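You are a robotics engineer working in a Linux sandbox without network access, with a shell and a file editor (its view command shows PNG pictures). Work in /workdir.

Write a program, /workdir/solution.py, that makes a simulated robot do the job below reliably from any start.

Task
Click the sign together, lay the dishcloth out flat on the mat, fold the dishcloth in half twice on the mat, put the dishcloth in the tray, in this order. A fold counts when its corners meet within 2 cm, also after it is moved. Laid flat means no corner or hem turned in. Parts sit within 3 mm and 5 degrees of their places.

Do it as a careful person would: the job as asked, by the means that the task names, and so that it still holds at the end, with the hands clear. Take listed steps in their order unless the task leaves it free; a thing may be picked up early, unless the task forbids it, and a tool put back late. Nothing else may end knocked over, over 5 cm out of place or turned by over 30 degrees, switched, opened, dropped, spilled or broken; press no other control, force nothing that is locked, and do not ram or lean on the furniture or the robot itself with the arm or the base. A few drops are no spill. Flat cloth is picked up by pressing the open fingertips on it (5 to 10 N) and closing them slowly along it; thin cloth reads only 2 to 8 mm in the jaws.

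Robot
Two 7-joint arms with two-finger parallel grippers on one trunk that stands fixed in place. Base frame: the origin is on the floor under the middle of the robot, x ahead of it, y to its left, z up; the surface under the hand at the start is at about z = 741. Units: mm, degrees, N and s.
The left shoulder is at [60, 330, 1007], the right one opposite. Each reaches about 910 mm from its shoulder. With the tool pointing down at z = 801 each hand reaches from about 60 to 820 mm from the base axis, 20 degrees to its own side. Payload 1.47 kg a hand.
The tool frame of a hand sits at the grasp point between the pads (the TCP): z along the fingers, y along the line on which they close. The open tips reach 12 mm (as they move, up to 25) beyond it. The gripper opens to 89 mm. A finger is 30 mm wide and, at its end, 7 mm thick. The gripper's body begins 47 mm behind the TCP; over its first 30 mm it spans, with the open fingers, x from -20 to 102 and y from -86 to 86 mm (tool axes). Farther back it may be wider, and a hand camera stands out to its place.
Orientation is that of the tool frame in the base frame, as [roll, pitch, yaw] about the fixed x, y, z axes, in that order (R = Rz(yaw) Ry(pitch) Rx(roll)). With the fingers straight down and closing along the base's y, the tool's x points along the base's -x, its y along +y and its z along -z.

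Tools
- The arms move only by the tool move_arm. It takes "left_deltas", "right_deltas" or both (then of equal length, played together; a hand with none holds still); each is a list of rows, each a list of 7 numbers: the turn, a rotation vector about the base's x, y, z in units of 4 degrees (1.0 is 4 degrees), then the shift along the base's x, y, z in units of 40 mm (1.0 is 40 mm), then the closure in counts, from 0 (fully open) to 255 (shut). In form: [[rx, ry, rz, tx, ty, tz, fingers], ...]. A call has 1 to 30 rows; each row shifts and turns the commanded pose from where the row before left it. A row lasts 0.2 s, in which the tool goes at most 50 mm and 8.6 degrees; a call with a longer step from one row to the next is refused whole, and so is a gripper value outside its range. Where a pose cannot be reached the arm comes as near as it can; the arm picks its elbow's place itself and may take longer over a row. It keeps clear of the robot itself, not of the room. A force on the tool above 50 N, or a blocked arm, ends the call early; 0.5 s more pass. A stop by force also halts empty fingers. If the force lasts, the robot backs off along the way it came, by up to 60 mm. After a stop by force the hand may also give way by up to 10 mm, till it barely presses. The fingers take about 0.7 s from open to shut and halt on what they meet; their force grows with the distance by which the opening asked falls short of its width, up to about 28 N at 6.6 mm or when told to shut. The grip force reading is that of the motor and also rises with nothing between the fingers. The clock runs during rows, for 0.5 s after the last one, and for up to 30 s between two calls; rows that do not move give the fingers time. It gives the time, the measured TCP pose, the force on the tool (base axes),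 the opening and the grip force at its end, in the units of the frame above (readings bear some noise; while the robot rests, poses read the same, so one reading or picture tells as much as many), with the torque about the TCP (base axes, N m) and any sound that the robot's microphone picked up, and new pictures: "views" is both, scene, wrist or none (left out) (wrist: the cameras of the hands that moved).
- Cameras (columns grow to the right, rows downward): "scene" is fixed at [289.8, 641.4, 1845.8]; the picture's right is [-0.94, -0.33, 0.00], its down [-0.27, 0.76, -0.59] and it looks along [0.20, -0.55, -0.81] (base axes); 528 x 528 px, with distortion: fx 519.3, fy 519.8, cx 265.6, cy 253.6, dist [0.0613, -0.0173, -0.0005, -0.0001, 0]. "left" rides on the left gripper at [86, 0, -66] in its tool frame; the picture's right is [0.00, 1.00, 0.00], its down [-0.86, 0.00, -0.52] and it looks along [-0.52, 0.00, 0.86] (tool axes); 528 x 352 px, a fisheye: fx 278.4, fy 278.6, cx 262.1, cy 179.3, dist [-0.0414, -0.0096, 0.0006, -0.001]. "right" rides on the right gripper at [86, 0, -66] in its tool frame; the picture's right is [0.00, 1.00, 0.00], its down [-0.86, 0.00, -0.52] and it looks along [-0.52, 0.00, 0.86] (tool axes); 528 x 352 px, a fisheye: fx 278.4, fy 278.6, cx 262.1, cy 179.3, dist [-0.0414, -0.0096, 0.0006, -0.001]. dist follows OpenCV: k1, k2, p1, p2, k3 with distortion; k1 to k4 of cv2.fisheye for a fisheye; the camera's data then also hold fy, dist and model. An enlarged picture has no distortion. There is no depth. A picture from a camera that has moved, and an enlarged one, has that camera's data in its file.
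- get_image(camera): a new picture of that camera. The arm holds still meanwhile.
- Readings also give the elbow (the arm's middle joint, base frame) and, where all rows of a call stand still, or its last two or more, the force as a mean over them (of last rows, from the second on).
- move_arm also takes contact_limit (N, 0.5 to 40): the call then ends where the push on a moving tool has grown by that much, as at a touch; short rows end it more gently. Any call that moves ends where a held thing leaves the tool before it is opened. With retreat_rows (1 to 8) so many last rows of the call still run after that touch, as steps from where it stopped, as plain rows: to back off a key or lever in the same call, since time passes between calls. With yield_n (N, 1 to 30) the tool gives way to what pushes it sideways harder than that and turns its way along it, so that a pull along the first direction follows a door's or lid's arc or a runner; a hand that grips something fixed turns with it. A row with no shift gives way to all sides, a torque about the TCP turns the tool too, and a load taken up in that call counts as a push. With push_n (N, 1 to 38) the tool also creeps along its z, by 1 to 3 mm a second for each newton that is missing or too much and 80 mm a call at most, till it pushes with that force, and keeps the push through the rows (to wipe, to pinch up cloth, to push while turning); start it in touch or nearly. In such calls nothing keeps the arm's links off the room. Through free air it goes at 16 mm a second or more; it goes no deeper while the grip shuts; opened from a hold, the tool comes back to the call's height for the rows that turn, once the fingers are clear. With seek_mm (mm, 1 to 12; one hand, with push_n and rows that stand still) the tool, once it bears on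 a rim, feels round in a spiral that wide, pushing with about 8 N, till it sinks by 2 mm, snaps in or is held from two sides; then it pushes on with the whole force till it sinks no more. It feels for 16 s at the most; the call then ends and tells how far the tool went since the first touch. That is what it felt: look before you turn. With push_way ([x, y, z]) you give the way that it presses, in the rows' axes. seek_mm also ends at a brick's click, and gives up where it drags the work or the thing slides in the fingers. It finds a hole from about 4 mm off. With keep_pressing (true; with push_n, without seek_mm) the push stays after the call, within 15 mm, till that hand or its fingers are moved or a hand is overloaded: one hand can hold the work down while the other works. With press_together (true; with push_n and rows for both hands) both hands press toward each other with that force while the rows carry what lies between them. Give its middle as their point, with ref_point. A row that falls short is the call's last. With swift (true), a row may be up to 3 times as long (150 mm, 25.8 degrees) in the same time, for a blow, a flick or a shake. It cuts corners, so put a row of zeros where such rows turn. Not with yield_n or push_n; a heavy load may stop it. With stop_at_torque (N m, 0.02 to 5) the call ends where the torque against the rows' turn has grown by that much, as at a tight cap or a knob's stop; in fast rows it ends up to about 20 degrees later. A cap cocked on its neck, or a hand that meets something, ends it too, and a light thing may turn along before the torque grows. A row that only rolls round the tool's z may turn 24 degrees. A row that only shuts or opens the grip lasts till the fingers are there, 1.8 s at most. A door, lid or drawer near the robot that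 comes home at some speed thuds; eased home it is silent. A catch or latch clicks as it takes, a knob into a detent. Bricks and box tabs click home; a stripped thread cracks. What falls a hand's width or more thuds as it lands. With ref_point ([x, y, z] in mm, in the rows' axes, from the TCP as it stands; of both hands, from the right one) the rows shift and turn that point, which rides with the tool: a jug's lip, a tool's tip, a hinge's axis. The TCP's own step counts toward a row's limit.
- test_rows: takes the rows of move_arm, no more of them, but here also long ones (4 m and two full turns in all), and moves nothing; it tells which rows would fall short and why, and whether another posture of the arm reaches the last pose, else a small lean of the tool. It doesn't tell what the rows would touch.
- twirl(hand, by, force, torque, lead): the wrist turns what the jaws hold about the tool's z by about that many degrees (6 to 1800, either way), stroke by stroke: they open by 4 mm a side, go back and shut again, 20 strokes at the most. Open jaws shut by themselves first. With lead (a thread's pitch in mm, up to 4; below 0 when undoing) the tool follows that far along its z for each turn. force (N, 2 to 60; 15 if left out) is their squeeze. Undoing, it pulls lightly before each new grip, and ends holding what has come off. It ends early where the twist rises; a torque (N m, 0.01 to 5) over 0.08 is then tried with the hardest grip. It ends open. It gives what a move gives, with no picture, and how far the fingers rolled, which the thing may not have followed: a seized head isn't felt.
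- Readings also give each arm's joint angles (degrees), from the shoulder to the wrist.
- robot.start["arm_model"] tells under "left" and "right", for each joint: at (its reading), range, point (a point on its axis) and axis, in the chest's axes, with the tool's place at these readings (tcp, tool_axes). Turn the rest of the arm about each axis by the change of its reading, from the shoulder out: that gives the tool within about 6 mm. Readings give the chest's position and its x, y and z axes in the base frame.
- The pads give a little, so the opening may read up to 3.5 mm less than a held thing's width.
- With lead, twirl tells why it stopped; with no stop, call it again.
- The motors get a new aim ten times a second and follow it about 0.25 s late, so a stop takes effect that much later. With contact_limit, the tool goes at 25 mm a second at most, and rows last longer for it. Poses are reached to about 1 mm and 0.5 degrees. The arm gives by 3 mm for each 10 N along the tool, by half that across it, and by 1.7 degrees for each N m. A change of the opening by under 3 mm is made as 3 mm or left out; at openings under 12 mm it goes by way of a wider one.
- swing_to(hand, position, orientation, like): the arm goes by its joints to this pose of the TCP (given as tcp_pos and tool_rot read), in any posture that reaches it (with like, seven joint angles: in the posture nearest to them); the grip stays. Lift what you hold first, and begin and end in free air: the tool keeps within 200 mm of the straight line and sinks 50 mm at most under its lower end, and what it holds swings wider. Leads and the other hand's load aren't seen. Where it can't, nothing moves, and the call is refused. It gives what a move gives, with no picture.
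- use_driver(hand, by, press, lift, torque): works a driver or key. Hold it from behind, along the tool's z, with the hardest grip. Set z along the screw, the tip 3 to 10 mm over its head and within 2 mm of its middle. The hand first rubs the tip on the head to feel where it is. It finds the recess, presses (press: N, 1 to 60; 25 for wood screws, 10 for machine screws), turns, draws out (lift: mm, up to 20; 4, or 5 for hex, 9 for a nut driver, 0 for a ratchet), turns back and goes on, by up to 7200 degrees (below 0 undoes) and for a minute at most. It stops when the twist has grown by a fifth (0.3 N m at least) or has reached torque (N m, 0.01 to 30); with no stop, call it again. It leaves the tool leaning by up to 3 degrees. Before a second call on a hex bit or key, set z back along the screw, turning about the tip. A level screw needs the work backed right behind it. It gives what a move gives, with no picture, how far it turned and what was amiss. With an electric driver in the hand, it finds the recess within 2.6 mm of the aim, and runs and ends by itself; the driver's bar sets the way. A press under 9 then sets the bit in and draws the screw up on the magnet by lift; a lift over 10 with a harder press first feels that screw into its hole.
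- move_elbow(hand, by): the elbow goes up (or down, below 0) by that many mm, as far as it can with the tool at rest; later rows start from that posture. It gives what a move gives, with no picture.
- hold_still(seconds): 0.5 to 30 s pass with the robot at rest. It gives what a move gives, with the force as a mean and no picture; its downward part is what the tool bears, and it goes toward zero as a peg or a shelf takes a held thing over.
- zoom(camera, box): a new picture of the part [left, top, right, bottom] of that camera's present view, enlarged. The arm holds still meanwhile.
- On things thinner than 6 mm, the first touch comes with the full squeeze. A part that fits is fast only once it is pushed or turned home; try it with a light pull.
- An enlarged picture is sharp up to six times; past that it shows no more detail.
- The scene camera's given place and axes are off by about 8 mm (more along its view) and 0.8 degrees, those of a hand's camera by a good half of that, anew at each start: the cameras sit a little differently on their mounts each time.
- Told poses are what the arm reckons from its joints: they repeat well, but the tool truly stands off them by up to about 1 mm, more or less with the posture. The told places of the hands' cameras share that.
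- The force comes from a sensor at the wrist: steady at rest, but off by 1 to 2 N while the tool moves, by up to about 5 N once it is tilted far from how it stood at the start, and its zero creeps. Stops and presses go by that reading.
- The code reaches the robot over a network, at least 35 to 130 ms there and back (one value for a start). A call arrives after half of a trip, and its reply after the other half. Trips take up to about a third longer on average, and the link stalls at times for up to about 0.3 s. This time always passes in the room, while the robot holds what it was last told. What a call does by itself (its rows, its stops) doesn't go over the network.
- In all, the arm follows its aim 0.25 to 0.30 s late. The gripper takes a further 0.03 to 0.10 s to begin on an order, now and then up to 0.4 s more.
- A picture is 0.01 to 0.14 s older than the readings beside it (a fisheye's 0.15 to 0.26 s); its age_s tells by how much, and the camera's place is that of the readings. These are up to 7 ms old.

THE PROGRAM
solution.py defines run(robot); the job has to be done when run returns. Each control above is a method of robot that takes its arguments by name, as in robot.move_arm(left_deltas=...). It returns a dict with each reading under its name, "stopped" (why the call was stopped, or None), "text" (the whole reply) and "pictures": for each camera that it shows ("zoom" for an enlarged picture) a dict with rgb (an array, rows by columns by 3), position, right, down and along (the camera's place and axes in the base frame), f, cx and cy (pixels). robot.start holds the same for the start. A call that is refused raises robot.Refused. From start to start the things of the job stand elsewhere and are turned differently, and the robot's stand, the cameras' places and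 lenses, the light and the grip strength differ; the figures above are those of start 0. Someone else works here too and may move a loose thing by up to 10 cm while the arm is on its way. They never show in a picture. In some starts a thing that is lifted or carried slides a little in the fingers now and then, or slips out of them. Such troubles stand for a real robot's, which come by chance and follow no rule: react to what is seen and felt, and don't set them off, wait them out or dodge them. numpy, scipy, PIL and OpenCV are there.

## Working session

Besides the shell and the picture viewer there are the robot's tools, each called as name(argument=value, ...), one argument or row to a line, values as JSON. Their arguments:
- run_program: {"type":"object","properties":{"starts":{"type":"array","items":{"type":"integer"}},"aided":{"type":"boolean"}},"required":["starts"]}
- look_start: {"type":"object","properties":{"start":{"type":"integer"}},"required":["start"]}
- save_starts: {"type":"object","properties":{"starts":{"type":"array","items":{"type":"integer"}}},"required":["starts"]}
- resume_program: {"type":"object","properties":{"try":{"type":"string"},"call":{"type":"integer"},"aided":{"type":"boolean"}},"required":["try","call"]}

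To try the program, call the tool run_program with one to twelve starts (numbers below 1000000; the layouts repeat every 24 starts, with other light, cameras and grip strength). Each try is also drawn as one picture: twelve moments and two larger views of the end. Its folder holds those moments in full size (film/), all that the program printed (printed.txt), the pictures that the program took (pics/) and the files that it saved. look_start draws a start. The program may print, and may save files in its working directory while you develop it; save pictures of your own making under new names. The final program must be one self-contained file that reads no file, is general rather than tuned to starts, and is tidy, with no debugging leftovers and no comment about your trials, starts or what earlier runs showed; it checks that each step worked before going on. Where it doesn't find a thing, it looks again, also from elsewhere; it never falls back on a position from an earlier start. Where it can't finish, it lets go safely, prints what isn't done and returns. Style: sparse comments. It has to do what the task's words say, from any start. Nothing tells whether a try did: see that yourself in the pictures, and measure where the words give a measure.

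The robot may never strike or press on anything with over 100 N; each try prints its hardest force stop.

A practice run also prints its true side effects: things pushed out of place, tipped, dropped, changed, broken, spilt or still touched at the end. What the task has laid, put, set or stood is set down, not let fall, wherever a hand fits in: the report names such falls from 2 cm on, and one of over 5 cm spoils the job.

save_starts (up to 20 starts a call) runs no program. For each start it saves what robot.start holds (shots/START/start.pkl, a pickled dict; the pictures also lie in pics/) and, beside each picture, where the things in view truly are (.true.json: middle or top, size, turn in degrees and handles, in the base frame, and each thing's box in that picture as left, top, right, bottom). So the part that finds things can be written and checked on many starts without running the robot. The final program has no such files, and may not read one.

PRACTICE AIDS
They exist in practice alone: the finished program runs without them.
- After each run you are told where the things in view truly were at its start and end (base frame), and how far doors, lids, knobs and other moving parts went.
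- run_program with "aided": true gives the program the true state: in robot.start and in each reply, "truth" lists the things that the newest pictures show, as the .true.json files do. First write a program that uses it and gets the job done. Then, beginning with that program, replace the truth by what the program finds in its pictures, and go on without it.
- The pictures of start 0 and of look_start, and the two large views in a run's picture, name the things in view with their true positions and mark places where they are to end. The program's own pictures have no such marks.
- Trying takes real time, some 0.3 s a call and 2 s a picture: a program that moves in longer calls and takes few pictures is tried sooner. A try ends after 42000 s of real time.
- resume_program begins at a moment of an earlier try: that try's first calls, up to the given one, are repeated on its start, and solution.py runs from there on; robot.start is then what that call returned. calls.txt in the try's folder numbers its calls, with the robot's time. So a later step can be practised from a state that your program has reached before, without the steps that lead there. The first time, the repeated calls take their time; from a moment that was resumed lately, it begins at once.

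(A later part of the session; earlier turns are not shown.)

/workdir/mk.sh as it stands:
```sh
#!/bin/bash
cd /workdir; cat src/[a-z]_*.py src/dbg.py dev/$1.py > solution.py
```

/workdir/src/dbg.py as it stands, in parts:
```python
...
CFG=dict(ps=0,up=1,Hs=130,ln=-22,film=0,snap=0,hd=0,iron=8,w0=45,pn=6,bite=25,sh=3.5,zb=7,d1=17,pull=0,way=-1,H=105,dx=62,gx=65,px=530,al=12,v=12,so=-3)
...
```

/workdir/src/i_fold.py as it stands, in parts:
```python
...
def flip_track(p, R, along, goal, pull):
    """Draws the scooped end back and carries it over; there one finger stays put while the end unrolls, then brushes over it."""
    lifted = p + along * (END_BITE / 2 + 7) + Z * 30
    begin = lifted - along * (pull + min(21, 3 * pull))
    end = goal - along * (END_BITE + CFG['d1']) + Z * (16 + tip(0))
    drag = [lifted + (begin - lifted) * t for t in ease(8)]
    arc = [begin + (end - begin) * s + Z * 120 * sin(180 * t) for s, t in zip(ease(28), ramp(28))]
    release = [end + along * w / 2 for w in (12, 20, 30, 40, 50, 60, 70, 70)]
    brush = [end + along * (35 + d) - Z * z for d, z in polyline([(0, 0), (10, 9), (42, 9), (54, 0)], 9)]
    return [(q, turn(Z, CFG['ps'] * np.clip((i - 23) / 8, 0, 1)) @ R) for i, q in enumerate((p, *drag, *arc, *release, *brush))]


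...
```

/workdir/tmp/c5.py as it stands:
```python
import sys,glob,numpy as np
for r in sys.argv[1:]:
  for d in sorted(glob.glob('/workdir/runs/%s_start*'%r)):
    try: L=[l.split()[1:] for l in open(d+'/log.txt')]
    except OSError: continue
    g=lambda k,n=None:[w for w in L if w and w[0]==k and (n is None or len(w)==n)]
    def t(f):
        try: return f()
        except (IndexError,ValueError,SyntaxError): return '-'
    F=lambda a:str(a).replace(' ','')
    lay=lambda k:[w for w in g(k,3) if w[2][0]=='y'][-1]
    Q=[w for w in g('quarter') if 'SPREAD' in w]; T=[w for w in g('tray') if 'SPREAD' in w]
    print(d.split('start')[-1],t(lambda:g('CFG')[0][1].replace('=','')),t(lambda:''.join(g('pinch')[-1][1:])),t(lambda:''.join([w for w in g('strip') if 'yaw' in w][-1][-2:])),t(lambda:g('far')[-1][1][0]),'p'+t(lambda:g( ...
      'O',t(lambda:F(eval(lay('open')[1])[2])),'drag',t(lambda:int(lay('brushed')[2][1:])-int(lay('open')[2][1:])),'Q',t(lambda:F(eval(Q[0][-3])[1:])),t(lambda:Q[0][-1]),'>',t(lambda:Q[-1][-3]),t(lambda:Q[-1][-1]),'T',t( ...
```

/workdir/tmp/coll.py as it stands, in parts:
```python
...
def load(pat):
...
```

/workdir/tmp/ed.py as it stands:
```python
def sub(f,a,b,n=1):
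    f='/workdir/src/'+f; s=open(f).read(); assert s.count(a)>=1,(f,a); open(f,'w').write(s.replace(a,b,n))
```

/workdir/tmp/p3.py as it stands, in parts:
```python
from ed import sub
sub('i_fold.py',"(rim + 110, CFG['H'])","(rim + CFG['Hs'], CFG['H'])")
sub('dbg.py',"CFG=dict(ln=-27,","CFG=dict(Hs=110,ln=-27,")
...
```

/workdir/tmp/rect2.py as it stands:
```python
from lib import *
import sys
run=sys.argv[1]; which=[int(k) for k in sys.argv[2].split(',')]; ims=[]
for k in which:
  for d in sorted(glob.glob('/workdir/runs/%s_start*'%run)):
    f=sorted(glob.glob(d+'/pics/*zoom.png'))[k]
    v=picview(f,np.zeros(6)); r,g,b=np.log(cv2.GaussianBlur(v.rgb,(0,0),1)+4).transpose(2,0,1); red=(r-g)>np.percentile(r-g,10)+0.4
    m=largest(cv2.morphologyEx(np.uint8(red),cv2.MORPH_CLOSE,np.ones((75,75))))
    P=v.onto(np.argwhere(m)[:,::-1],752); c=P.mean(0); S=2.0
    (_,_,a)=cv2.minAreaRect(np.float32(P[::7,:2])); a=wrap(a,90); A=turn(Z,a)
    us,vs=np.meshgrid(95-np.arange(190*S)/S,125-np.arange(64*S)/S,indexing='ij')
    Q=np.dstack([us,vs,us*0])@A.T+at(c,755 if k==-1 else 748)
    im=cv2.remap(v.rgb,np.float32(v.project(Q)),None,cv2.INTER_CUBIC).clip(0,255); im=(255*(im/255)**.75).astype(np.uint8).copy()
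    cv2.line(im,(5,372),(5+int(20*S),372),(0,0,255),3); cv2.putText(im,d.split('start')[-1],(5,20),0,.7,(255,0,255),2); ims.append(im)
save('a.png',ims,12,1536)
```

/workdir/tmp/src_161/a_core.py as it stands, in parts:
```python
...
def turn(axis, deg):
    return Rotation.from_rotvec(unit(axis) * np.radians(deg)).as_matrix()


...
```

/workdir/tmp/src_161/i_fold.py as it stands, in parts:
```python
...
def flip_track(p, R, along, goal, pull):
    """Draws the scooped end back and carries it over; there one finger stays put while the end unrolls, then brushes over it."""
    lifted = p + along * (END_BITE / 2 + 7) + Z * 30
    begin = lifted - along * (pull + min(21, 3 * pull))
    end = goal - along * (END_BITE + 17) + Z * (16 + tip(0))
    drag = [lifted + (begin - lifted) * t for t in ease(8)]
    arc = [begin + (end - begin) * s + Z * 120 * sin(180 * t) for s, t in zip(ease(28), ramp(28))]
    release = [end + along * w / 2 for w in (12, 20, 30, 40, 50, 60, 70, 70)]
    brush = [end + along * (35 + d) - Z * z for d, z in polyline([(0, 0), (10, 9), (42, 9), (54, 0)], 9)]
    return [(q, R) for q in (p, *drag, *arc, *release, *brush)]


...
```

run_program(
  starts=[72,73,76,78,79,83,77,89,90,91,94,95],
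  aided=true,
)

```text
start 72: the program ran to its end; ended at 270 s after 148 calls; force stops 0; side effects: none; picture: runs/163_start72/film.png
truly, at the start (base frame, mm): card frame middle [678.0, -317.0, 769.0], turned -164.0 degrees; offer card middle [693.0, 149.0, 778.0], turned -87.0 degrees; header clip middle [689.0, 272.0, 755.0], turned 82.0 degrees; sign post middle [685.0, -209.0, 749.0], turned 176.0 degrees; sign post middle [670.0, -111.0, 749.0], turned 98.0 degrees; dishcloth middle [458.0, 253.0, 739.0], its own corners [[316.0, 462.0, 741.0], [273.0, 199.0, 674.0], [592.0, 52.0, 742.0], [691.0, 315.0, 741.0]], 100% lying open; mat top [490.0, -100.0, 741.0], turned -90.0 degrees; show tray top [545.0, -543.0, 744.0], turned -80.0 degrees
truly, at the end (base frame, mm): card frame middle [678.0, -317.0, 769.0], turned -164.0 degrees; offer card middle [693.0, 149.0, 778.0], turned -87.0 degrees; header clip middle [689.0, 272.0, 755.0], turned 82.0 degrees; sign post middle [685.0, -211.0, 749.0], turned -94.0 degrees; sign post middle [670.0, -111.0, 749.0], turned 98.0 degrees; dishcloth middle [558.0, -529.0, 751.0], its own corners [[621.0, -433.0, 761.0], [605.0, -426.0, 759.0], [609.0, -422.0, 759.0], [601.0, -426.0, 754.0]], 26% lying open; mat top [490.0, -100.0, 741.0], turned -90.0 degrees; show tray top [545.0, -543.0, 744.0], turned -80.0 degrees; tray middle [545.0, -543.0, 771.0], turned -80.0 degrees

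start 73: the program ran to its end; ended at 369 s after 205 calls; force stops 0; side effects: none; picture: runs/163_start73/film.png
truly, at the start (base frame, mm): card frame middle [697.0, -111.0, 769.0], turned 155.0 degrees; offer card middle [720.0, 269.0, 778.0], turned -76.0 degrees; header clip middle [720.0, 394.0, 755.0], turned -136.0 degrees; sign post middle [685.0, 221.0, 750.0], turned -93.0 degrees; sign post middle [765.0, 160.0, 749.0], turned -97.0 degrees; dishcloth middle [477.0, 346.0, 741.0], its own corners [[274.0, 496.0, 736.0], [271.0, 214.0, 738.0], [672.0, 204.0, 741.0], [676.0, 479.0, 741.0]], 100% lying open; mat top [490.0, 0.0, 741.0], turned -90.0 degrees; show tray top [533.0, -393.0, 744.0], turned -91.0 degrees; card block middle [718.0, 269.0, 750.0], turned -76.0 degrees; tray middle [533.0, -393.0, 771.0], turned -91.0 degrees; sign foot middle [715.0, 100.0, 752.0], turned -90.0 degrees
truly, at the end (base frame, mm): card frame middle [697.0, -111.0, 769.0], turned 155.0 degrees; offer card middle [721.0, 270.0, 778.0], turned -74.0 degrees; header clip middle [720.0, 394.0, 755.0], turned -136.0 degrees; sign post middle [652.0, 223.0, 750.0], turned 95.0 degrees; sign post middle [765.0, 160.0, 749.0], turned -97.0 degrees; dishcloth middle [483.0, -378.0, 750.0], its own corners [[561.0, -290.0, 761.0], [546.0, -281.0, 762.0], [540.0, -283.0, 759.0], [541.0, -285.0, 755.0]], 28% lying open; mat top [490.0, 0.0, 741.0], turned -90.0 degrees; show tray top [533.0, -393.0, 744.0], turned -91.0 degrees; tray middle [533.0, -393.0, 771.0], turned -91.0 degrees
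Trying again: not all layers of the cloth were taken.

start 76: the program ran to its end; ended at 319 s after 175 calls; force stops 0; side effects: none; picture: runs/163_start76/film.png
truly, at the start (base frame, mm): card frame middle [619.0, -209.0, 769.0], turned 18.0 degrees; offer card middle [644.0, 78.0, 778.0], turned -92.0 degrees; header clip middle [706.0, 148.0, 755.0], turned 96.0 degrees; sign post middle [659.0, -328.0, 749.0], turned 115.0 degrees; sign post middle [742.0, -320.0, 749.0], turned -153.0 degrees; dishcloth middle [402.0, 270.0, 739.0], its own corners [[249.0, 472.0, 741.0], [223.0, 204.0, 671.0], [547.0, 77.0, 742.0], [631.0, 345.0, 741.0]], 100% lying open; mat top [440.0, -150.0, 741.0], turned -90.0 degrees; show tray top [490.0, -585.0, 744.0], turned -92.0 degrees
truly, at the end (base frame, mm): card frame middle [620.0, -209.0, 769.0], turned 18.0 degrees; offer card middle [644.0, 78.0, 778.0], turned -92.0 degrees; header clip middle [706.0, 148.0, 755.0], turned 96.0 degrees; sign post middle [659.0, -328.0, 749.0], turned 115.0 degrees; sign post middle [742.0, -320.0, 749.0], turned -153.0 degrees; dishcloth middle [417.0, -566.0, 751.0], its own corners [[493.0, -484.0, 758.0], [481.0, -475.0, 763.0], [483.0, -472.0, 763.0], [485.0, -476.0, 755.0]], 26% lying open; mat top [440.0, -150.0, 741.0], turned -90.0 degrees; show tray top [490.0, -585.0, 744.0], turned -92.0 degrees; tray middle [490.0, -585.0, 771.0], turned -92.0 degrees

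start 78: the program ran to its end; ended at 301 s after 161 calls; force stops 0; side effects: none; picture: runs/163_start78/film.png
truly, at the start (base frame, mm): card frame middle [730.0, -184.0, 768.0], turned 11.0 degrees; offer card middle [705.0, 273.0, 778.0], turned -88.0 degrees; header clip middle [632.0, 271.0, 755.0], turned 58.0 degrees; sign post middle [732.0, 163.0, 749.0], turned -108.0 degrees; sign post middle [698.0, 32.0, 749.0], turned -12.0 degrees; dishcloth middle [421.0, 375.0, 740.0], its own corners [[241.0, 553.0, 741.0], [213.0, 275.0, 709.0], [593.0, 205.0, 742.0], [638.0, 483.0, 741.0]], 100% lying open; mat top [440.0, 50.0, 741.0], turned -90.0 degrees; show tray top [475.0, -394.0, 744.0], turned -90.0 degrees; tray middle [475.0, -394.0, 771.0], turned -90.0 degrees; sign foot middle [665.0, 150.0, 752.0], turned -90.0 degrees; card block middle [703.0, 273.0, 750.0], turned -88.0 degrees
truly, at the end (base frame, mm): card frame middle [730.0, -184.0, 768.0], turned 11.0 degrees; offer card middle [705.0, 273.0, 778.0], turned -88.0 degrees; header clip middle [632.0, 271.0, 755.0], turned 58.0 degrees; sign post middle [732.0, 163.0, 749.0], turned -108.0 degrees; sign post middle [698.0, 32.0, 749.0], turned -12.0 degrees; dishcloth middle [442.0, -382.0, 750.0], its own corners [[519.0, -290.0, 755.0], [507.0, -281.0, 763.0], [496.0, -286.0, 754.0], [501.0, -296.0, 745.0]], 28% lying open; mat top [440.0, 50.0, 741.0], turned -90.0 degrees; show tray top [475.0, -394.0, 744.0], turned -90.0 degrees; tray middle [475.0, -394.0, 771.0], turned -90.0 degrees

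start 79: the program ran to its end; ended at 310 s after 164 calls; force stops 0; side effects: none; picture: runs/163_start79/film.png
truly, at the start (base frame, mm): card frame middle [712.0, -244.0, 768.0], turned 175.0 degrees; offer card middle [581.0, 219.0, 778.0], turned -60.0 degrees; header clip middle [592.0, 334.0, 755.0], turned -137.0 degrees; sign post middle [651.0, -147.0, 749.0], turned -98.0 degrees; sign post middle [597.0, -94.0, 749.0], turned 95.0 degrees; dishcloth middle [361.0, 337.0, 739.0], its own corners [[212.0, 542.0, 741.0], [173.0, 276.0, 679.0], [502.0, 141.0, 742.0], [592.0, 407.0, 741.0]], 100% lying open; mat top [390.0, -50.0, 741.0], turned -90.0 degrees; show tray top [499.0, -434.0, 744.0], turned -95.0 degrees; card block middle [579.0, 218.0, 750.0], turned -60.0 degrees; sign foot middle [615.0, 50.0, 752.0], turned -90.0 degrees; leaflet middle [812.0, 90.0, 873.0], turned -90.0 degrees
truly, at the end (base frame, mm): card frame middle [712.0, -244.0, 768.0], turned 175.0 degrees; offer card middle [581.0, 219.0, 778.0], turned -60.0 degrees; header clip middle [585.0, 335.0, 755.0], turned -144.0 degrees; sign post middle [651.0, -147.0, 749.0], turned -98.0 degrees; sign post middle [597.0, -94.0, 749.0], turned 95.0 degrees; dishcloth middle [428.0, -418.0, 750.0], its own corners [[488.0, -326.0, 763.0], [485.0, -322.0, 761.0], [486.0, -322.0, 760.0], [489.0, -324.0, 756.0]], 27% lying open; mat top [390.0, -50.0, 741.0], turned -90.0 degrees; show tray top [499.0, -434.0, 744.0], turned -95.0 degrees; tray middle [499.0, -434.0, 771.0], turned -95.0 degrees

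start 83: the program ran to its end; ended at 284 s after 159 calls; force stops 0; side effects: none; picture: runs/163_start83/film.png
truly, at the start (base frame, mm): card frame middle [715.0, -44.0, 768.0], turned 104.0 degrees; offer card middle [625.0, 317.0, 778.0], turned -119.0 degrees; header clip middle [758.0, 407.0, 755.0], turned -20.0 degrees; sign post middle [694.0, -169.0, 749.0], turned -71.0 degrees; sign post middle [615.0, 53.0, 750.0], turned -17.0 degrees; dishcloth middle [400.0, 460.0, 739.0], its own corners [[233.0, 651.0, 740.0], [225.0, 379.0, 673.0], [556.0, 276.0, 742.0], [623.0, 549.0, 741.0]], 99% lying open; mat top [440.0, 50.0, 741.0], turned -90.0 degrees; show tray top [565.0, -367.0, 744.0], turned -94.0 degrees; card block middle [623.0, 318.0, 750.0], turned -119.0 degrees; tray middle [565.0, -367.0, 771.0], turned -94.0 degrees; sign foot middle [665.0, 150.0, 752.0], turned -90.0 degrees
truly, at the end (base frame, mm): card frame middle [715.0, -44.0, 768.0], turned 104.0 degrees; offer card middle [625.0, 317.0, 778.0], turned -119.0 degrees; header clip middle [758.0, 407.0, 755.0], turned -20.0 degrees; sign post middle [694.0, -169.0, 749.0], turned -71.0 degrees; sign post middle [615.0, 53.0, 750.0], turned -17.0 degrees; dishcloth middle [492.0, -351.0, 750.0], its own corners [[556.0, -256.0, 762.0], [553.0, -251.0, 768.0], [546.0, -259.0, 753.0], [549.0, -263.0, 745.0]], 26% lying open; mat top [440.0, 50.0, 741.0], turned -90.0 degrees; show tray top [565.0, -367.0, 744.0], turned -94.0 degrees; tray middle [565.0, -367.0, 771.0], turned -94.0 degrees; stock carton middle [870.0, -470.0, 795.0], turned -90.0 degrees

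start 77: the program ran to its end; ended at 288 s after 155 calls; force stops 0; side effects: none; picture: runs/163_start77/film.png
truly, at the start (base frame, mm): card frame middle [683.0, -55.0, 768.0], turned -178.0 degrees; offer card middle [697.0, 162.0, 778.0], turned -103.0 degrees; header clip middle [634.0, 251.0, 755.0], turned 95.0 degrees; sign post middle [738.0, -223.0, 749.0], turned 125.0 degrees; sign post middle [677.0, -166.0, 749.0], turned -86.0 degrees; dishcloth middle [400.0, 307.0, 739.0], its own corners [[221.0, 406.0, 675.0], [227.0, 132.0, 738.0], [622.0, 213.0, 741.0], [561.0, 488.0, 741.0]], 100% lying open; mat top [440.0, -50.0, 741.0], turned -90.0 degrees; show tray top [524.0, -487.0, 744.0], turned -81.0 degrees; sign foot middle [665.0, 50.0, 752.0], turned -90.0 degrees; card block middle [696.0, 162.0, 750.0], turned -103.0 degrees; tray middle [524.0, -487.0, 771.0], turned -81.0 degrees
truly, at the end (base frame, mm): card frame middle [683.0, -55.0, 768.0], turned -178.0 degrees; offer card middle [697.0, 162.0, 778.0], turned -103.0 degrees; header clip middle [634.0, 251.0, 755.0], turned 95.0 degrees; sign post middle [738.0, -223.0, 749.0], turned 125.0 degrees; sign post middle [677.0, -166.0, 749.0], turned -86.0 degrees; dishcloth middle [521.0, -473.0, 749.0], its own corners [[573.0, -368.0, 763.0], [570.0, -365.0, 766.0], [560.0, -372.0, 755.0], [565.0, -378.0, 745.0]], 27% lying open; mat top [440.0, -50.0, 741.0], turned -90.0 degrees; show tray top [524.0, -487.0, 744.0], turned -81.0 degrees; tray middle [524.0, -487.0, 771.0], turned -81.0 degrees

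start 89: the program ran to its end; ended at 340 s after 192 calls; force stops 0; side effects: none; picture: runs/163_start89/film.png
truly, at the start (base frame, mm): card frame middle [640.0, -146.0, 769.0], turned -168.0 degrees; offer card middle [687.0, 216.0, 778.0], turned -70.0 degrees; header clip middle [716.0, 326.0, 755.0], turned -90.0 degrees; sign post middle [650.0, -49.0, 749.0], turned 162.0 degrees; sign post middle [723.0, -103.0, 749.0], turned -98.0 degrees; dishcloth middle [384.0, 328.0, 736.0], its own corners [[230.0, 485.0, 689.0], [228.0, 206.0, 674.0], [569.0, 178.0, 742.0], [584.0, 459.0, 741.0]], 92% lying open; mat top [440.0, 0.0, 741.0], turned -90.0 degrees; show tray top [495.0, -425.0, 744.0], turned -99.0 degrees; tray middle [495.0, -425.0, 771.0], turned -99.0 degrees; card block middle [686.0, 216.0, 750.0], turned -70.0 degrees; sign foot middle [665.0, 100.0, 752.0], turned -90.0 degrees; leaflet middle [860.0, 113.0, 873.0], turned -88.0 degrees; stock carton middle [870.0, -520.0, 795.0], turned -90.0 degrees
truly, at the end (base frame, mm): card frame middle [640.0, -146.0, 769.0], turned -168.0 degrees; offer card middle [687.0, 216.0, 778.0], turned -70.0 degrees; header clip middle [716.0, 326.0, 755.0], turned -90.0 degrees; sign post middle [650.0, -49.0, 749.0], turned 162.0 degrees; sign post middle [723.0, -103.0, 749.0], turned -98.0 degrees; dishcloth middle [421.0, -406.0, 753.0], its own corners [[513.0, -315.0, 766.0], [527.0, -319.0, 757.0], [489.0, -354.0, 745.0], [488.0, -362.0, 745.0]], 29% lying open; mat top [440.0, 0.0, 741.0], turned -90.0 degrees; show tray top [495.0, -425.0, 744.0], turned -99.0 degrees; tray middle [495.0, -425.0, 771.0], turned -99.0 degrees
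Trying again: the second fold is not neat.
Trying again: the second fold is not neat.

start 90: the program ran to its end; ended at 467 s after 260 calls; force stops 0; side effects: none; picture: runs/163_start90/film.png
truly, at the start (base frame, mm): card frame middle [701.0, 25.0, 768.0], turned 112.0 degrees; offer card middle [765.0, 292.0, 778.0], turned -102.0 degrees; header clip middle [727.0, 407.0, 755.0], turned -135.0 degrees; sign post middle [688.0, 313.0, 749.0], turned -3.0 degrees; sign post middle [674.0, -82.0, 750.0], turned 31.0 degrees; dishcloth middle [455.0, 448.0, 739.0], its own corners [[269.0, 574.0, 696.0], [268.0, 294.0, 726.0], [664.0, 328.0, 741.0], [637.0, 608.0, 741.0]], 100% lying open; mat top [490.0, 50.0, 741.0], turned -90.0 degrees; show tray top [561.0, -386.0, 744.0], turned -88.0 degrees; sign foot middle [715.0, 150.0, 752.0], turned -90.0 degrees; card block middle [763.0, 292.0, 750.0], turned -102.0 degrees
truly, at the end (base frame, mm): card frame middle [701.0, 25.0, 768.0], turned 112.0 degrees; offer card middle [765.0, 292.0, 778.0], turned -102.0 degrees; header clip middle [727.0, 407.0, 755.0], turned -135.0 degrees; sign post middle [688.0, 313.0, 749.0], turned -3.0 degrees; sign post middle [671.0, -78.0, 749.0], turned 120.0 degrees; dishcloth middle [511.0, -378.0, 751.0], its own corners [[606.0, -319.0, 755.0], [578.0, -280.0, 749.0], [574.0, -283.0, 746.0], [576.0, -288.0, 745.0]], 27% lying open; mat top [490.0, 50.0, 741.0], turned -90.0 degrees; show tray top [561.0, -386.0, 744.0], turned -88.0 degrees; tray middle [561.0, -386.0, 771.0], turned -88.0 degrees
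Trying again: not all layers of the cloth were taken.
Trying again: not all layers of the cloth were taken.

start 91: the program ran to its end; ended at 298 s after 160 calls; force stops 0; side effects: none; picture: runs/163_start91/film.png
truly, at the start (base frame, mm): card frame middle [669.0, -75.0, 768.0], turned -85.0 degrees; offer card middle [709.0, 313.0, 778.0], turned -87.0 degrees; header clip middle [718.0, 443.0, 755.0], turned -23.0 degrees; sign post middle [704.0, 47.0, 749.0], turned 46.0 degrees; sign post middle [780.0, -97.0, 749.0], turned -25.0 degrees; dishcloth middle [473.0, 459.0, 740.0], its own corners [[259.0, 562.0, 708.0], [298.0, 286.0, 741.0], [694.0, 361.0, 741.0], [638.0, 637.0, 741.0]], 100% lying open; mat top [490.0, 50.0, 741.0], turned -90.0 degrees; show tray top [551.0, -321.0, 744.0], turned -99.0 degrees; tray middle [551.0, -321.0, 771.0], turned -99.0 degrees
truly, at the end (base frame, mm): card frame middle [669.0, -75.0, 768.0], turned -85.0 degrees; offer card middle [709.0, 313.0, 778.0], turned -87.0 degrees; header clip middle [718.0, 443.0, 755.0], turned -23.0 degrees; sign post middle [704.0, 47.0, 749.0], turned 46.0 degrees; sign post middle [780.0, -97.0, 749.0], turned -25.0 degrees; dishcloth middle [484.0, -298.0, 750.0], its own corners [[552.0, -209.0, 763.0], [550.0, -207.0, 764.0], [554.0, -210.0, 758.0], [559.0, -217.0, 746.0]], 26% lying open; mat top [490.0, 50.0, 741.0], turned -90.0 degrees; show tray top [551.0, -321.0, 744.0], turned -99.0 degrees; tray middle [551.0, -321.0, 771.0], turned -99.0 degrees

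start 94: the program ran to its end; ended at 329 s after 176 calls; force stops 0; side effects: none; picture: runs/163_start94/film.png
truly, at the start (base frame, mm): card frame middle [702.0, -204.0, 768.0], turned -170.0 degrees; offer card middle [639.0, 302.0, 778.0], turned -62.0 degrees; header clip middle [679.0, 409.0, 755.0], turned 107.0 degrees; sign post middle [761.0, -99.0, 749.0], turned -139.0 degrees; sign post middle [645.0, -81.0, 749.0], turned -127.0 degrees; dishcloth middle [405.0, 338.0, 739.0], its own corners [[227.0, 515.0, 731.0], [223.0, 237.0, 686.0], [576.0, 168.0, 742.0], [620.0, 446.0, 741.0]], 100% lying open; mat top [440.0, 0.0, 741.0], turned -90.0 degrees; show tray top [540.0, -423.0, 744.0], turned -98.0 degrees; card block middle [637.0, 301.0, 750.0], turned -62.0 degrees; tray middle [540.0, -423.0, 771.0], turned -98.0 degrees; sign foot middle [665.0, 100.0, 752.0], turned -90.0 degrees
truly, at the end (base frame, mm): card frame middle [702.0, -204.0, 768.0], turned -170.0 degrees; offer card middle [639.0, 302.0, 778.0], turned -62.0 degrees; header clip middle [679.0, 409.0, 755.0], turned 107.0 degrees; sign post middle [761.0, -99.0, 749.0], turned -139.0 degrees; sign post middle [645.0, -81.0, 749.0], turned -127.0 degrees; dishcloth middle [472.0, -401.0, 750.0], its own corners [[569.0, -321.0, 748.0], [542.0, -307.0, 767.0], [531.0, -313.0, 752.0], [532.0, -320.0, 745.0]], 29% lying open; mat top [440.0, 0.0, 741.0], turned -90.0 degrees; show tray top [540.0, -423.0, 744.0], turned -98.0 degrees; tray middle [540.0, -423.0, 771.0], turned -98.0 degrees

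start 95: the program ran to its end; ended at 273 s after 153 calls; force stops 0; side effects: none; picture: runs/163_start95/film.png
truly, at the start (base frame, mm): card frame middle [769.0, -265.0, 768.0], turned -172.0 degrees; offer card middle [757.0, 193.0, 778.0], turned -61.0 degrees; header clip middle [639.0, 404.0, 755.0], turned -21.0 degrees; sign post middle [698.0, -104.0, 749.0], turned 169.0 degrees; sign post middle [768.0, 85.0, 749.0], turned 62.0 degrees; dishcloth middle [460.0, 263.0, 740.0], its own corners [[267.0, 393.0, 703.0], [269.0, 113.0, 731.0], [666.0, 141.0, 741.0], [633.0, 399.0, 772.0]], 100% lying open; mat top [490.0, -50.0, 741.0], turned -90.0 degrees; show tray top [537.0, -486.0, 744.0], turned -103.0 degrees; tray middle [537.0, -486.0, 771.0], turned -103.0 degrees; card block middle [756.0, 192.0, 750.0], turned -61.0 degrees; sign foot middle [715.0, 50.0, 752.0], turned -90.0 degrees
truly, at the end (base frame, mm): card frame middle [769.0, -265.0, 768.0], turned -172.0 degrees; offer card middle [757.0, 193.0, 778.0], turned -61.0 degrees; header clip middle [639.0, 404.0, 755.0], turned -21.0 degrees; sign post middle [698.0, -104.0, 749.0], turned 169.0 degrees; sign post middle [768.0, 85.0, 749.0], turned 62.0 degrees; dishcloth middle [473.0, -455.0, 750.0], its own corners [[559.0, -378.0, 762.0], [548.0, -369.0, 771.0], [543.0, -372.0, 763.0], [544.0, -377.0, 754.0]], 27% lying open; mat top [490.0, -50.0, 741.0], turned -90.0 degrees; show tray top [537.0, -486.0, 744.0], turned -103.0 degrees; tray middle [537.0, -486.0, 771.0], turned -103.0 degrees
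```

```bash
cd /workdir && python3 tmp/c5.py 163 | cut -c1-230; cd tmp; rm -f a.png; python3 rect2.py 163 -2,-1
```

```text
72 d113,ps-22 [5.1,2.4] [14,-7][6,-10] r p0 sc 8/7 7/4 O [7,-10,19] drag 13 Q [[0,-1,3],[9,6,13]] 20 > [[14,-6,0],[0,-1,3],[-4,0,12]] 22 T [[8,-3,-5],[4,-4,0],[-11,-12,2]] 22 m0.91
73 d113,ps-22 [2.5,5.9] [0,-6][1,-6] l p17 sc 6/6 6/2 4/4 O [-1,-6,19] drag 19 Q [[-5,2,2],[-3,3,16]] 19 > [[0,-6,-2],[-6,3,1],[-24,-12,8]] 28 T [[-1,-2,-4],[-6,2,3],[-21,-7,2]] 22 m0.90
76 d113,ps-22 [3.3,2.3] [-2,-4][4,-7] r p3 sc 8/6 6/4 O [6,0,14] drag 0 Q [[1,4,1],[5,2,11]] 14 > [[-1,-4,-1],[1,4,1],[-1,0,10]] 12 T [[-2,-4,-8],[2,-3,0],[-11,-12,-5]] 16 m0.97
77 d114,ps-32 [3.1,2.4] [-2,-6][6,-7] r p0 sc 7/5 4/4 O [9,0,13] drag 0 Q [[-6,7,1],[4,5,6]] 15 > [[-2,-7,-1],[-6,7,1],[-3,1,5]] 14 T [[-4,-7,-10],[-11,5,11],[-14,1,8]] 25 m0.92
78 d113,ps-22 [2.4,5.2] [-1,-6][5,-8] l p0 sc 6/6 7/3 O [9,3,14] drag 14 Q [[-2,7,2],[6,12,9]] 20 > [[-1,-5,-1],[-2,7,2],[-2,4,8]] 13 T [[-5,-10,-9],[-11,5,9],[-23,-4,1]] 24 m0.93
79 d113,ps-22 [5.1,2.4] [-1,-3][5,-5] l p25 sc 8/6 3/3 O [2,-2,16] drag 24 Q [[-6,6,2],[0,2,15]] 17 > [[-2,-3,-1],[-4,6,2],[-4,1,11]] 13 T [[-3,-2,-4],[1,0,1],[-2,-4,3]] 7 m0.88
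83 d113,ps-22 [2.5,2.5] [-2,-2][6,-6] l p0 sc 9/5 8/5 O [8,3,17] drag 23 Q [[-2,14,3],[7,9,14]] 21 > [[-1,-3,-1],[-2,14,0],[0,7,10]] 17 T [[-3,-4,-8],[-7,8,15],[-10,3,9]] 26 m0.90
89 d114,ps-32 [2.5,2.5] [1,-2][3,-5] l p1 sc 4/4 6/4 O [69,-64,44] drag 35 Q [[9,4,1],[40,-38,44]] 71 > [[1,-2,-2],[4,12,-1],[34,-33,8]] 55 T [[0,-8,0],[-31,41,12],[-17,43,21]] 59 m0.94
90 d114,ps-32 [3.2,2.8] [-3,-5][3,-7] l p0 sc 8/6 2/2 2/2 4/4 O [-3,-32,15] drag 30 Q [[-1,4,9],[-4,-27,12]] 31 > [[-2,-5,0],[-2,7,2],[-22,-32,21]] 48 T [[-2,-5,-1],[-4,3,3],[-32,-36,9]] 49 m0.87
91 d114,ps-32 [2.3,2.3] [-1,-4][5,-8] l p48 sc 6/6 6/3 O [8,7,10] drag 17 Q [[0,7,2],[8,9,7]] 18 > [[-1,-4,-1],[-1,7,1],[0,5,6]] 11 T [[-5,-7,-12],[4,3,6],[2,1,5]] 22 m0.88
94 d114,ps-32 [2.3,2.3] [-1,-6][5,-7] l p0 sc 6/5 4/4 O [8,4,12] drag 11 Q [[-4,12,3],[6,8,9]] 19 > [[0,-6,-1],[-5,12,1],[0,5,8]] 19 T [[-1,-7,-7],[-11,6,15],[-38,-6,-4]] 39 m0.95
95 d114,ps-32 [2.5,2.5] [-1,-6][6,-7] r p4 sc 8/7 6/3 O [7,-2,12] drag 10 Q [[-2,2,2],[11,12,7]] 23 > [[0,-6,-1],[-2,3,2],[-2,3,7]] 12 T [[-2,-5,-9],[-5,4,8],[-17,-4,-1]] 19 m0.89
```

View /workdir/tmp/a.png

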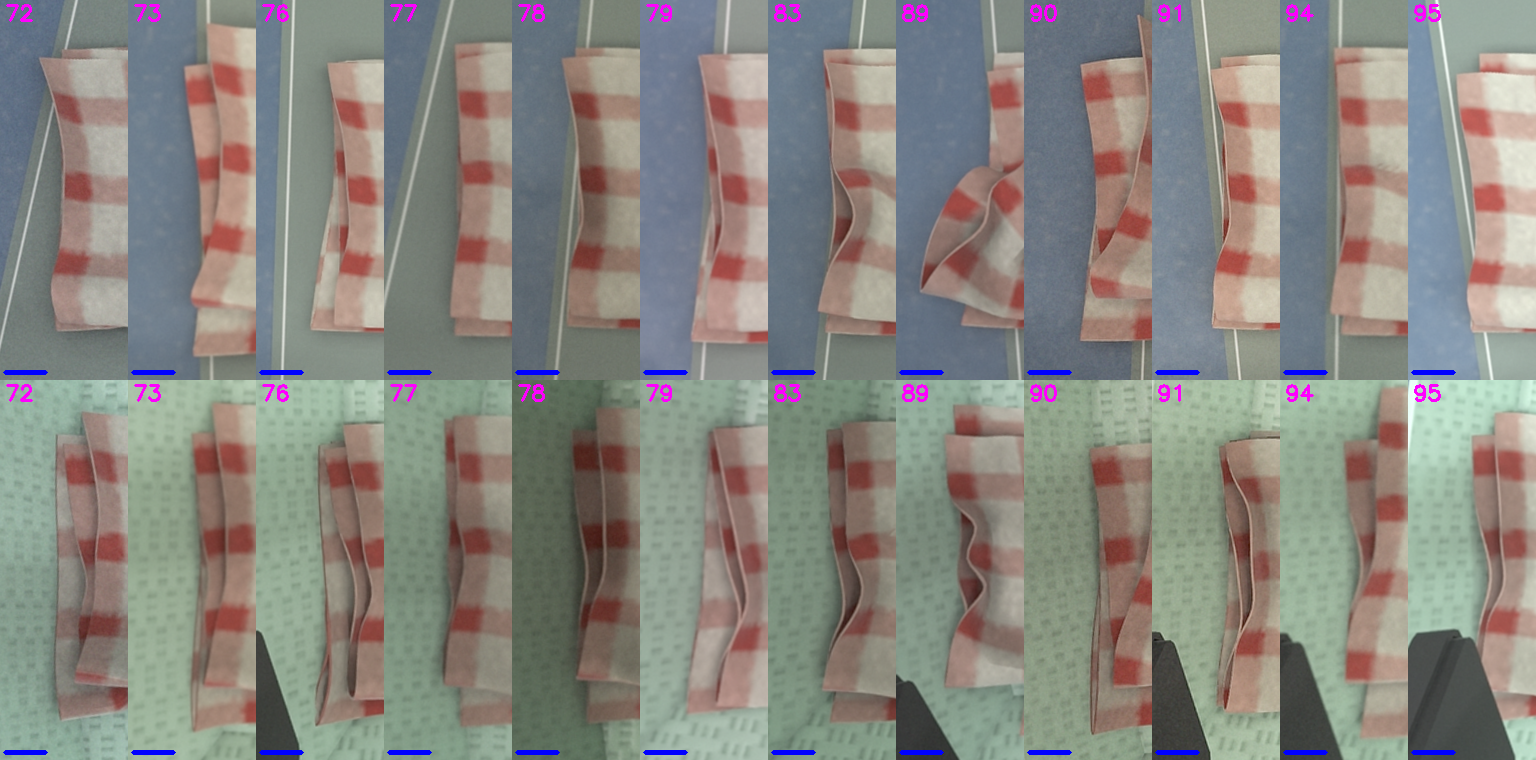

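```bash
cd /workdir/tmp; python3 - <<'P'
from ed import sub
f='i_fold.py'
sub(f,"    return [(q, turn(Z, CFG['ps'] * np.clip((i - 23) / 8, 0, 1)) @ R) for i, q in enumerate((p, *drag, *arc, *release, *brush))]","    return [(q, R) for q in (p, *drag, *arc, *release, *brush)]")
P
rm -f a.png; python3 rect2.py 160 -2,-1
```

```text
(no output)
```

View /workdir/tmp/a.png

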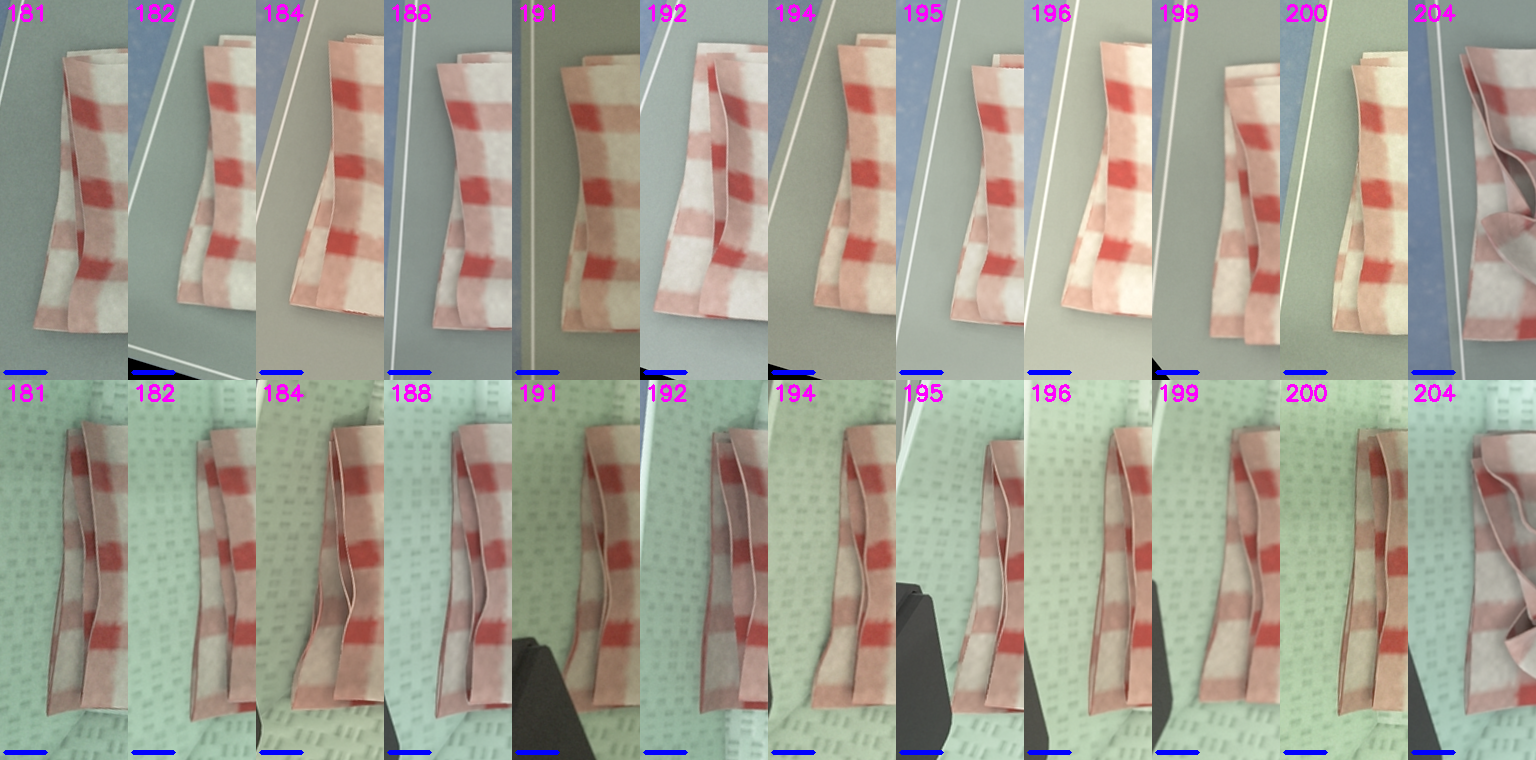

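```bash
cd /workdir; cat > tmp/c7.py <<'P'
import sys,glob,json,re,numpy as np
def tr(n):
    for f in glob.glob('/workdir/shots/%d/pics/*.true.json'%n):
        j=json.load(open(f)); j=j if isinstance(j,list) else next(v for v in j.values() if isinstance(v,list))
        for t in j:
            if t['name']=='show tray': return t['yaw']
rows=[]
for r in sys.argv[1:]:
  for d in sorted(glob.glob('/workdir/runs/%s_start*'%r)):
    try:
        L=[l.split()[1:] for l in open(d+'/log.txt')]
        g=lambda k:[w for w in L if w and w[0]==k]
        Q=[w for w in g('quarter') if 'SPREAD' in w][-1]; T=[w for w in g('tray') if 'SPREAD' in w][-1]
        q,t=np.array(eval(Q[-3])),np.array(eval(T[-3])); n=int(d.split('start')[-1])
        hd=float(g('way')[-1][-1]); qy=float(Q[4]); ty=tr(n%24)
        sc=g('scoop'); s=np.array(eval(g('s')[-1][1])); c=np.array(eval(g('c')[-1][1]))
        rows.append((r,n,ty,round(hd-ty),round(hd-(qy-180)),len(sc),float(sc[-1][1]),float(sc[-1][2]),q[2].tolist(),(s-q)[2,:2].tolist(),(c-q)[2,:2].tolist(),(t-q)[2,:2].tolist(),(t-q)[1,:2].tolist(),Q[-1],T[-1]))
    except Exception as e: pass
for x in sorted(rows,key=lambda x:x[11][0]): print(' '.join(str(v).replace(' ','') for v in x))
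P
python3 tmp/c7.py 157 158 159 160 162
```

```text
162 76 -92.0 -1 -3 2 7.9 7.6 [1,9,3] [-23,-22] [-39,-40] [-43,-31] [-11,-8] 17 48
159 72 -80.0 -1 -3 2 3.7 3.1 [12,-6,9] [-3,-3] [-24,-6] [-24,-6] [-4,2] 16 20
159 76 -92.0 -1 -5 3 3.6 3.3 [-19,-15,7] [-9,-7] [-20,-19] [-23,-14] [-5,1] 25 51
162 72 -80.0 -1 -6 2 3.1 2.7 [12,1,8] [-7,-8] [-18,-12] [-19,-12] [-3,-7] 16 16
159 77 -81.0 0 -3 2 3.7 3.1 [1,-6,10] [-2,-2] [-16,-1] [-17,-2] [-2,-2] 12 21
158 179 -94.0 10 -6 3 5.6 3.6 [-3,-20,4] [-14,13] [-16,18] [-16,22] [-5,-10] 37 27
162 77 -81.0 0 -5 2 5.4 2.7 [0,2,8] [-4,-9] [-15,-12] [-16,-11] [-1,-5] 11 21
159 75 -101.0 14 -3 2 6.9 4.0 [11,-2,8] [-4,-9] [-13,-9] [-13,-8] [3,2] 16 19
160 192 -80.0 -1 -3 2 6.3 3.0 [10,-11,5] [-2,-2] [-14,6] [-13,5] [1,5] 16 12
162 78 -90.0 0 -2 2 8.4 5.6 [7,21,2] [-10,-10] [-15,-9] [-13,-9] [-5,-5] 27 20
159 95 -103.0 8 -5 2 3.1 3.1 [10,-1,10] [-4,-4] [-12,-2] [-12,-2] [-3,-2] 16 11
157 146 -94.0 10 -2 2 4.1 3.1 [18,-5,11] [-5,-9] [-10,-2] [-11,-2] [-1,-1] 21 18
162 79 -95.0 9 -2 2 3.3 3.3 [5,-2,13] [-3,-6] [-10,-8] [-10,-7] [-1,-2] 16 12
157 148 -92.0 -1 -7 2 3.6 3.6 [-1,6,7] [-1,-3] [-9,-7] [-9,-6] [-6,-4] 12 14
158 168 -80.0 -1 -6 2 6.4 3.2 [6,1,11] [-4,-7] [-9,-10] [-9,-10] [-3,-3] 14 14
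159 79 -95.0 9 -2 2 6.3 3.9 [-2,-2,9] [-2,-2] [-8,-4] [-9,-3] [1,-2] 12 21
160 199 -95.0 10 1 2 3.5 3.1 [12,-3,10] [-2,-3] [-9,2] [-9,0] [0,1] 17 13
160 181 -84.0 1 -5 2 3.2 3.2 [5,-4,10] [-2,-1] [-7,-5] [-8,-5] [0,-3] 13 12
157 169 -91.0 -1 -4 2 6.5 3.1 [8,-3,9] [-3,-3] [-6,0] [-7,0] [1,1] 13 11
158 146 -94.0 10 -2 2 6.1 3.1 [13,-7,11] [-2,-2] [-6,5] [-7,4] [-2,4] 19 16
158 174 -90.0 0 -4 2 7.5 3.1 [5,-5,9] [-2,-2] [-7,-1] [-7,-2] [1,1] 12 10
158 178 -91.0 3 -4 2 3.3 3.3 [1,-2,7] [-2,-2] [-7,-7] [-7,-6] [-5,-6] 9 13
160 182 -84.0 0 -5 2 3.3 3.3 [2,1,6] [0,-4] [-7,-8] [-7,-8] [0,0] 10 10
157 164 -93.0 3 -2 2 3.1 3.1 [10,-1,10] [-3,-4] [-6,1] [-6,0] [-1,1] 15 17
158 180 -94.0 2 -4 2 3.2 3.2 [2,-1,9] [0,-3] [-6,-4] [-6,-4] [0,2] 11 8
159 83 -94.0 10 -4 2 5.9 2.8 [2,-2,8] [-4,-9] [-7,-5] [-6,-4] [1,-3] 19 11
157 163 -99.0 6 -3 2 3.1 3.1 [5,-2,9] [-1,-1] [-5,2] [-5,2] [-1,2] 12 11
158 170 -94.0 10 -4 2 6.1 3.2 [1,-6,8] [0,-3] [-4,0] [-5,-1] [1,0] 11 14
158 177 -90.0 5 -5 2 3.2 2.8 [2,-6,9] [-3,-5] [-5,-2] [-5,-2] [0,-4] 11 9
159 74 -94.0 9 -10 2 3.7 3.7 [-1,5,9] [-2,-3] [-5,-7] [-5,-6] [-4,-9] 13 13
159 86 -84.0 0 -6 2 4.0 4.0 [4,3,5] [0,-2] [-4,-8] [-5,-8] [-3,-9] 11 6
160 191 -103.0 8 -5 2 4.4 4.0 [1,3,7] [-3,-5] [-5,-3] [-5,-4] [2,2] 12 8
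160 194 -94.0 10 -5 2 3.3 3.3 [3,2,9] [-1,-5] [-5,-3] [-5,-3] [2,1] 13 9
162 82 -91.0 4 -1 2 6.0 2.7 [-4,5,9] [-4,-9] [-5,-4] [-5,-4] [-2,-3] 15 18
158 176 -87.0 -1 -8 2 7.2 3.2 [0,-1,11] [-3,-5] [-3,-5] [-4,-4] [0,-1] 12 12
160 195 -101.0 14 -3 2 3.2 3.2 [2,1,9] [-2,-3] [-4,-2] [-4,-3] [1,2] 12 8
157 156 -94.0 2 -4 2 4.5 3.9 [5,2,10] [1,-2] [-3,-11] [-3,-12] [0,-4] 13 17
157 165 -91.0 5 -4 2 3.2 3.2 [-1,1,8] [-2,-7] [-3,-5] [-3,-4] [2,2] 10 7
157 166 -98.0 10 -4 2 3.6 3.6 [3,-2,11] [-1,-5] [-3,-2] [-3,-2] [3,4] 13 9
158 173 -81.0 0 -6 2 3.6 3.6 [0,3,8] [0,-4] [-3,-8] [-3,-8] [-1,-3] 10 8
159 78 -90.0 0 -6 2 4.1 3.6 [6,-4,9] [-2,-3] [-3,0] [-3,0] [1,-1] 12 10
160 188 -93.0 2 -5 2 4.0 3.6 [0,1,8] [-1,-3] [-3,-5] [-3,-5] [3,1] 11 8
160 196 -92.0 0 -4 2 3.8 3.8 [0,3,11] [-1,-1] [-3,-6] [-3,-6] [-2,-3] 12 9
162 80 -87.0 -1 -6 2 3.2 2.8 [3,-2,11] [-1,-2] [-3,1] [-3,1] [0,-2] 13 16
159 80 -87.0 -1 -6 2 4.0 3.6 [-2,3,9] [-1,-3] [-1,-10] [-2,-10] [-2,-10] 13 11
162 74 -94.0 10 -4 2 3.7 3.7 [-1,-1,12] [-1,-3] [-2,-4] [-2,-4] [0,-4] 15 11
157 167 -103.0 8 -5 2 4.1 4.1 [6,1,9] [-1,-3] [-1,-1] [-1,-2] [1,0] 13 11
157 171 -101.0 14 -3 2 4.0 4.0 [3,3,9] [-1,-1] [-1,-4] [-1,-4] [0,-4] 12 7
158 172 -92.0 0 -4 2 3.3 3.3 [4,-2,10] [-2,-4] [0,0] [-1,-2] [1,-3] 12 8
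159 85 -84.0 0 -4 2 4.0 4.0 [-1,4,8] [0,-2] [-1,-7] [-1,-8] [0,-6] 11 9
160 184 -99.0 14 -3 2 6.5 3.2 [-1,0,8] [0,-4] [0,-1] [0,-2] [3,0] 10 8
160 200 -87.0 -1 -6 2 3.7 3.7 [3,-3,11] [0,-3] [1,-8] [0,-8] [1,-6] 13 15
162 73 -91.0 0 -5 2 3.1 3.1 [1,-1,12] [-1,-6] [0,-3] [0,-3] [1,-6] 14 10
162 75 -101.0 14 -3 2 3.6 3.6 [1,6,8] [-1,-4] [0,-7] [0,-7] [4,-3] 14 13
162 86 -84.0 0 -6 2 4.3 3.1 [-4,2,9] [-1,-2] [1,-5] [0,-4] [5,-3] 13 13
162 85 -84.0 0 -4 2 3.2 3.2 [2,1,8] [-1,-3] [4,-1] [4,-1] [6,-2] 12 14
160 204 -94.0 3 3 2 3.6 3.1 [-6,-3,7] [1,-5] [7,-2] [7,-2] [12,-2] 12 22
```

```bash
cd /workdir && echo "* d1=11" > dev/cfgs.txt && ./mk.sh e69
```

```text
(no output)
```

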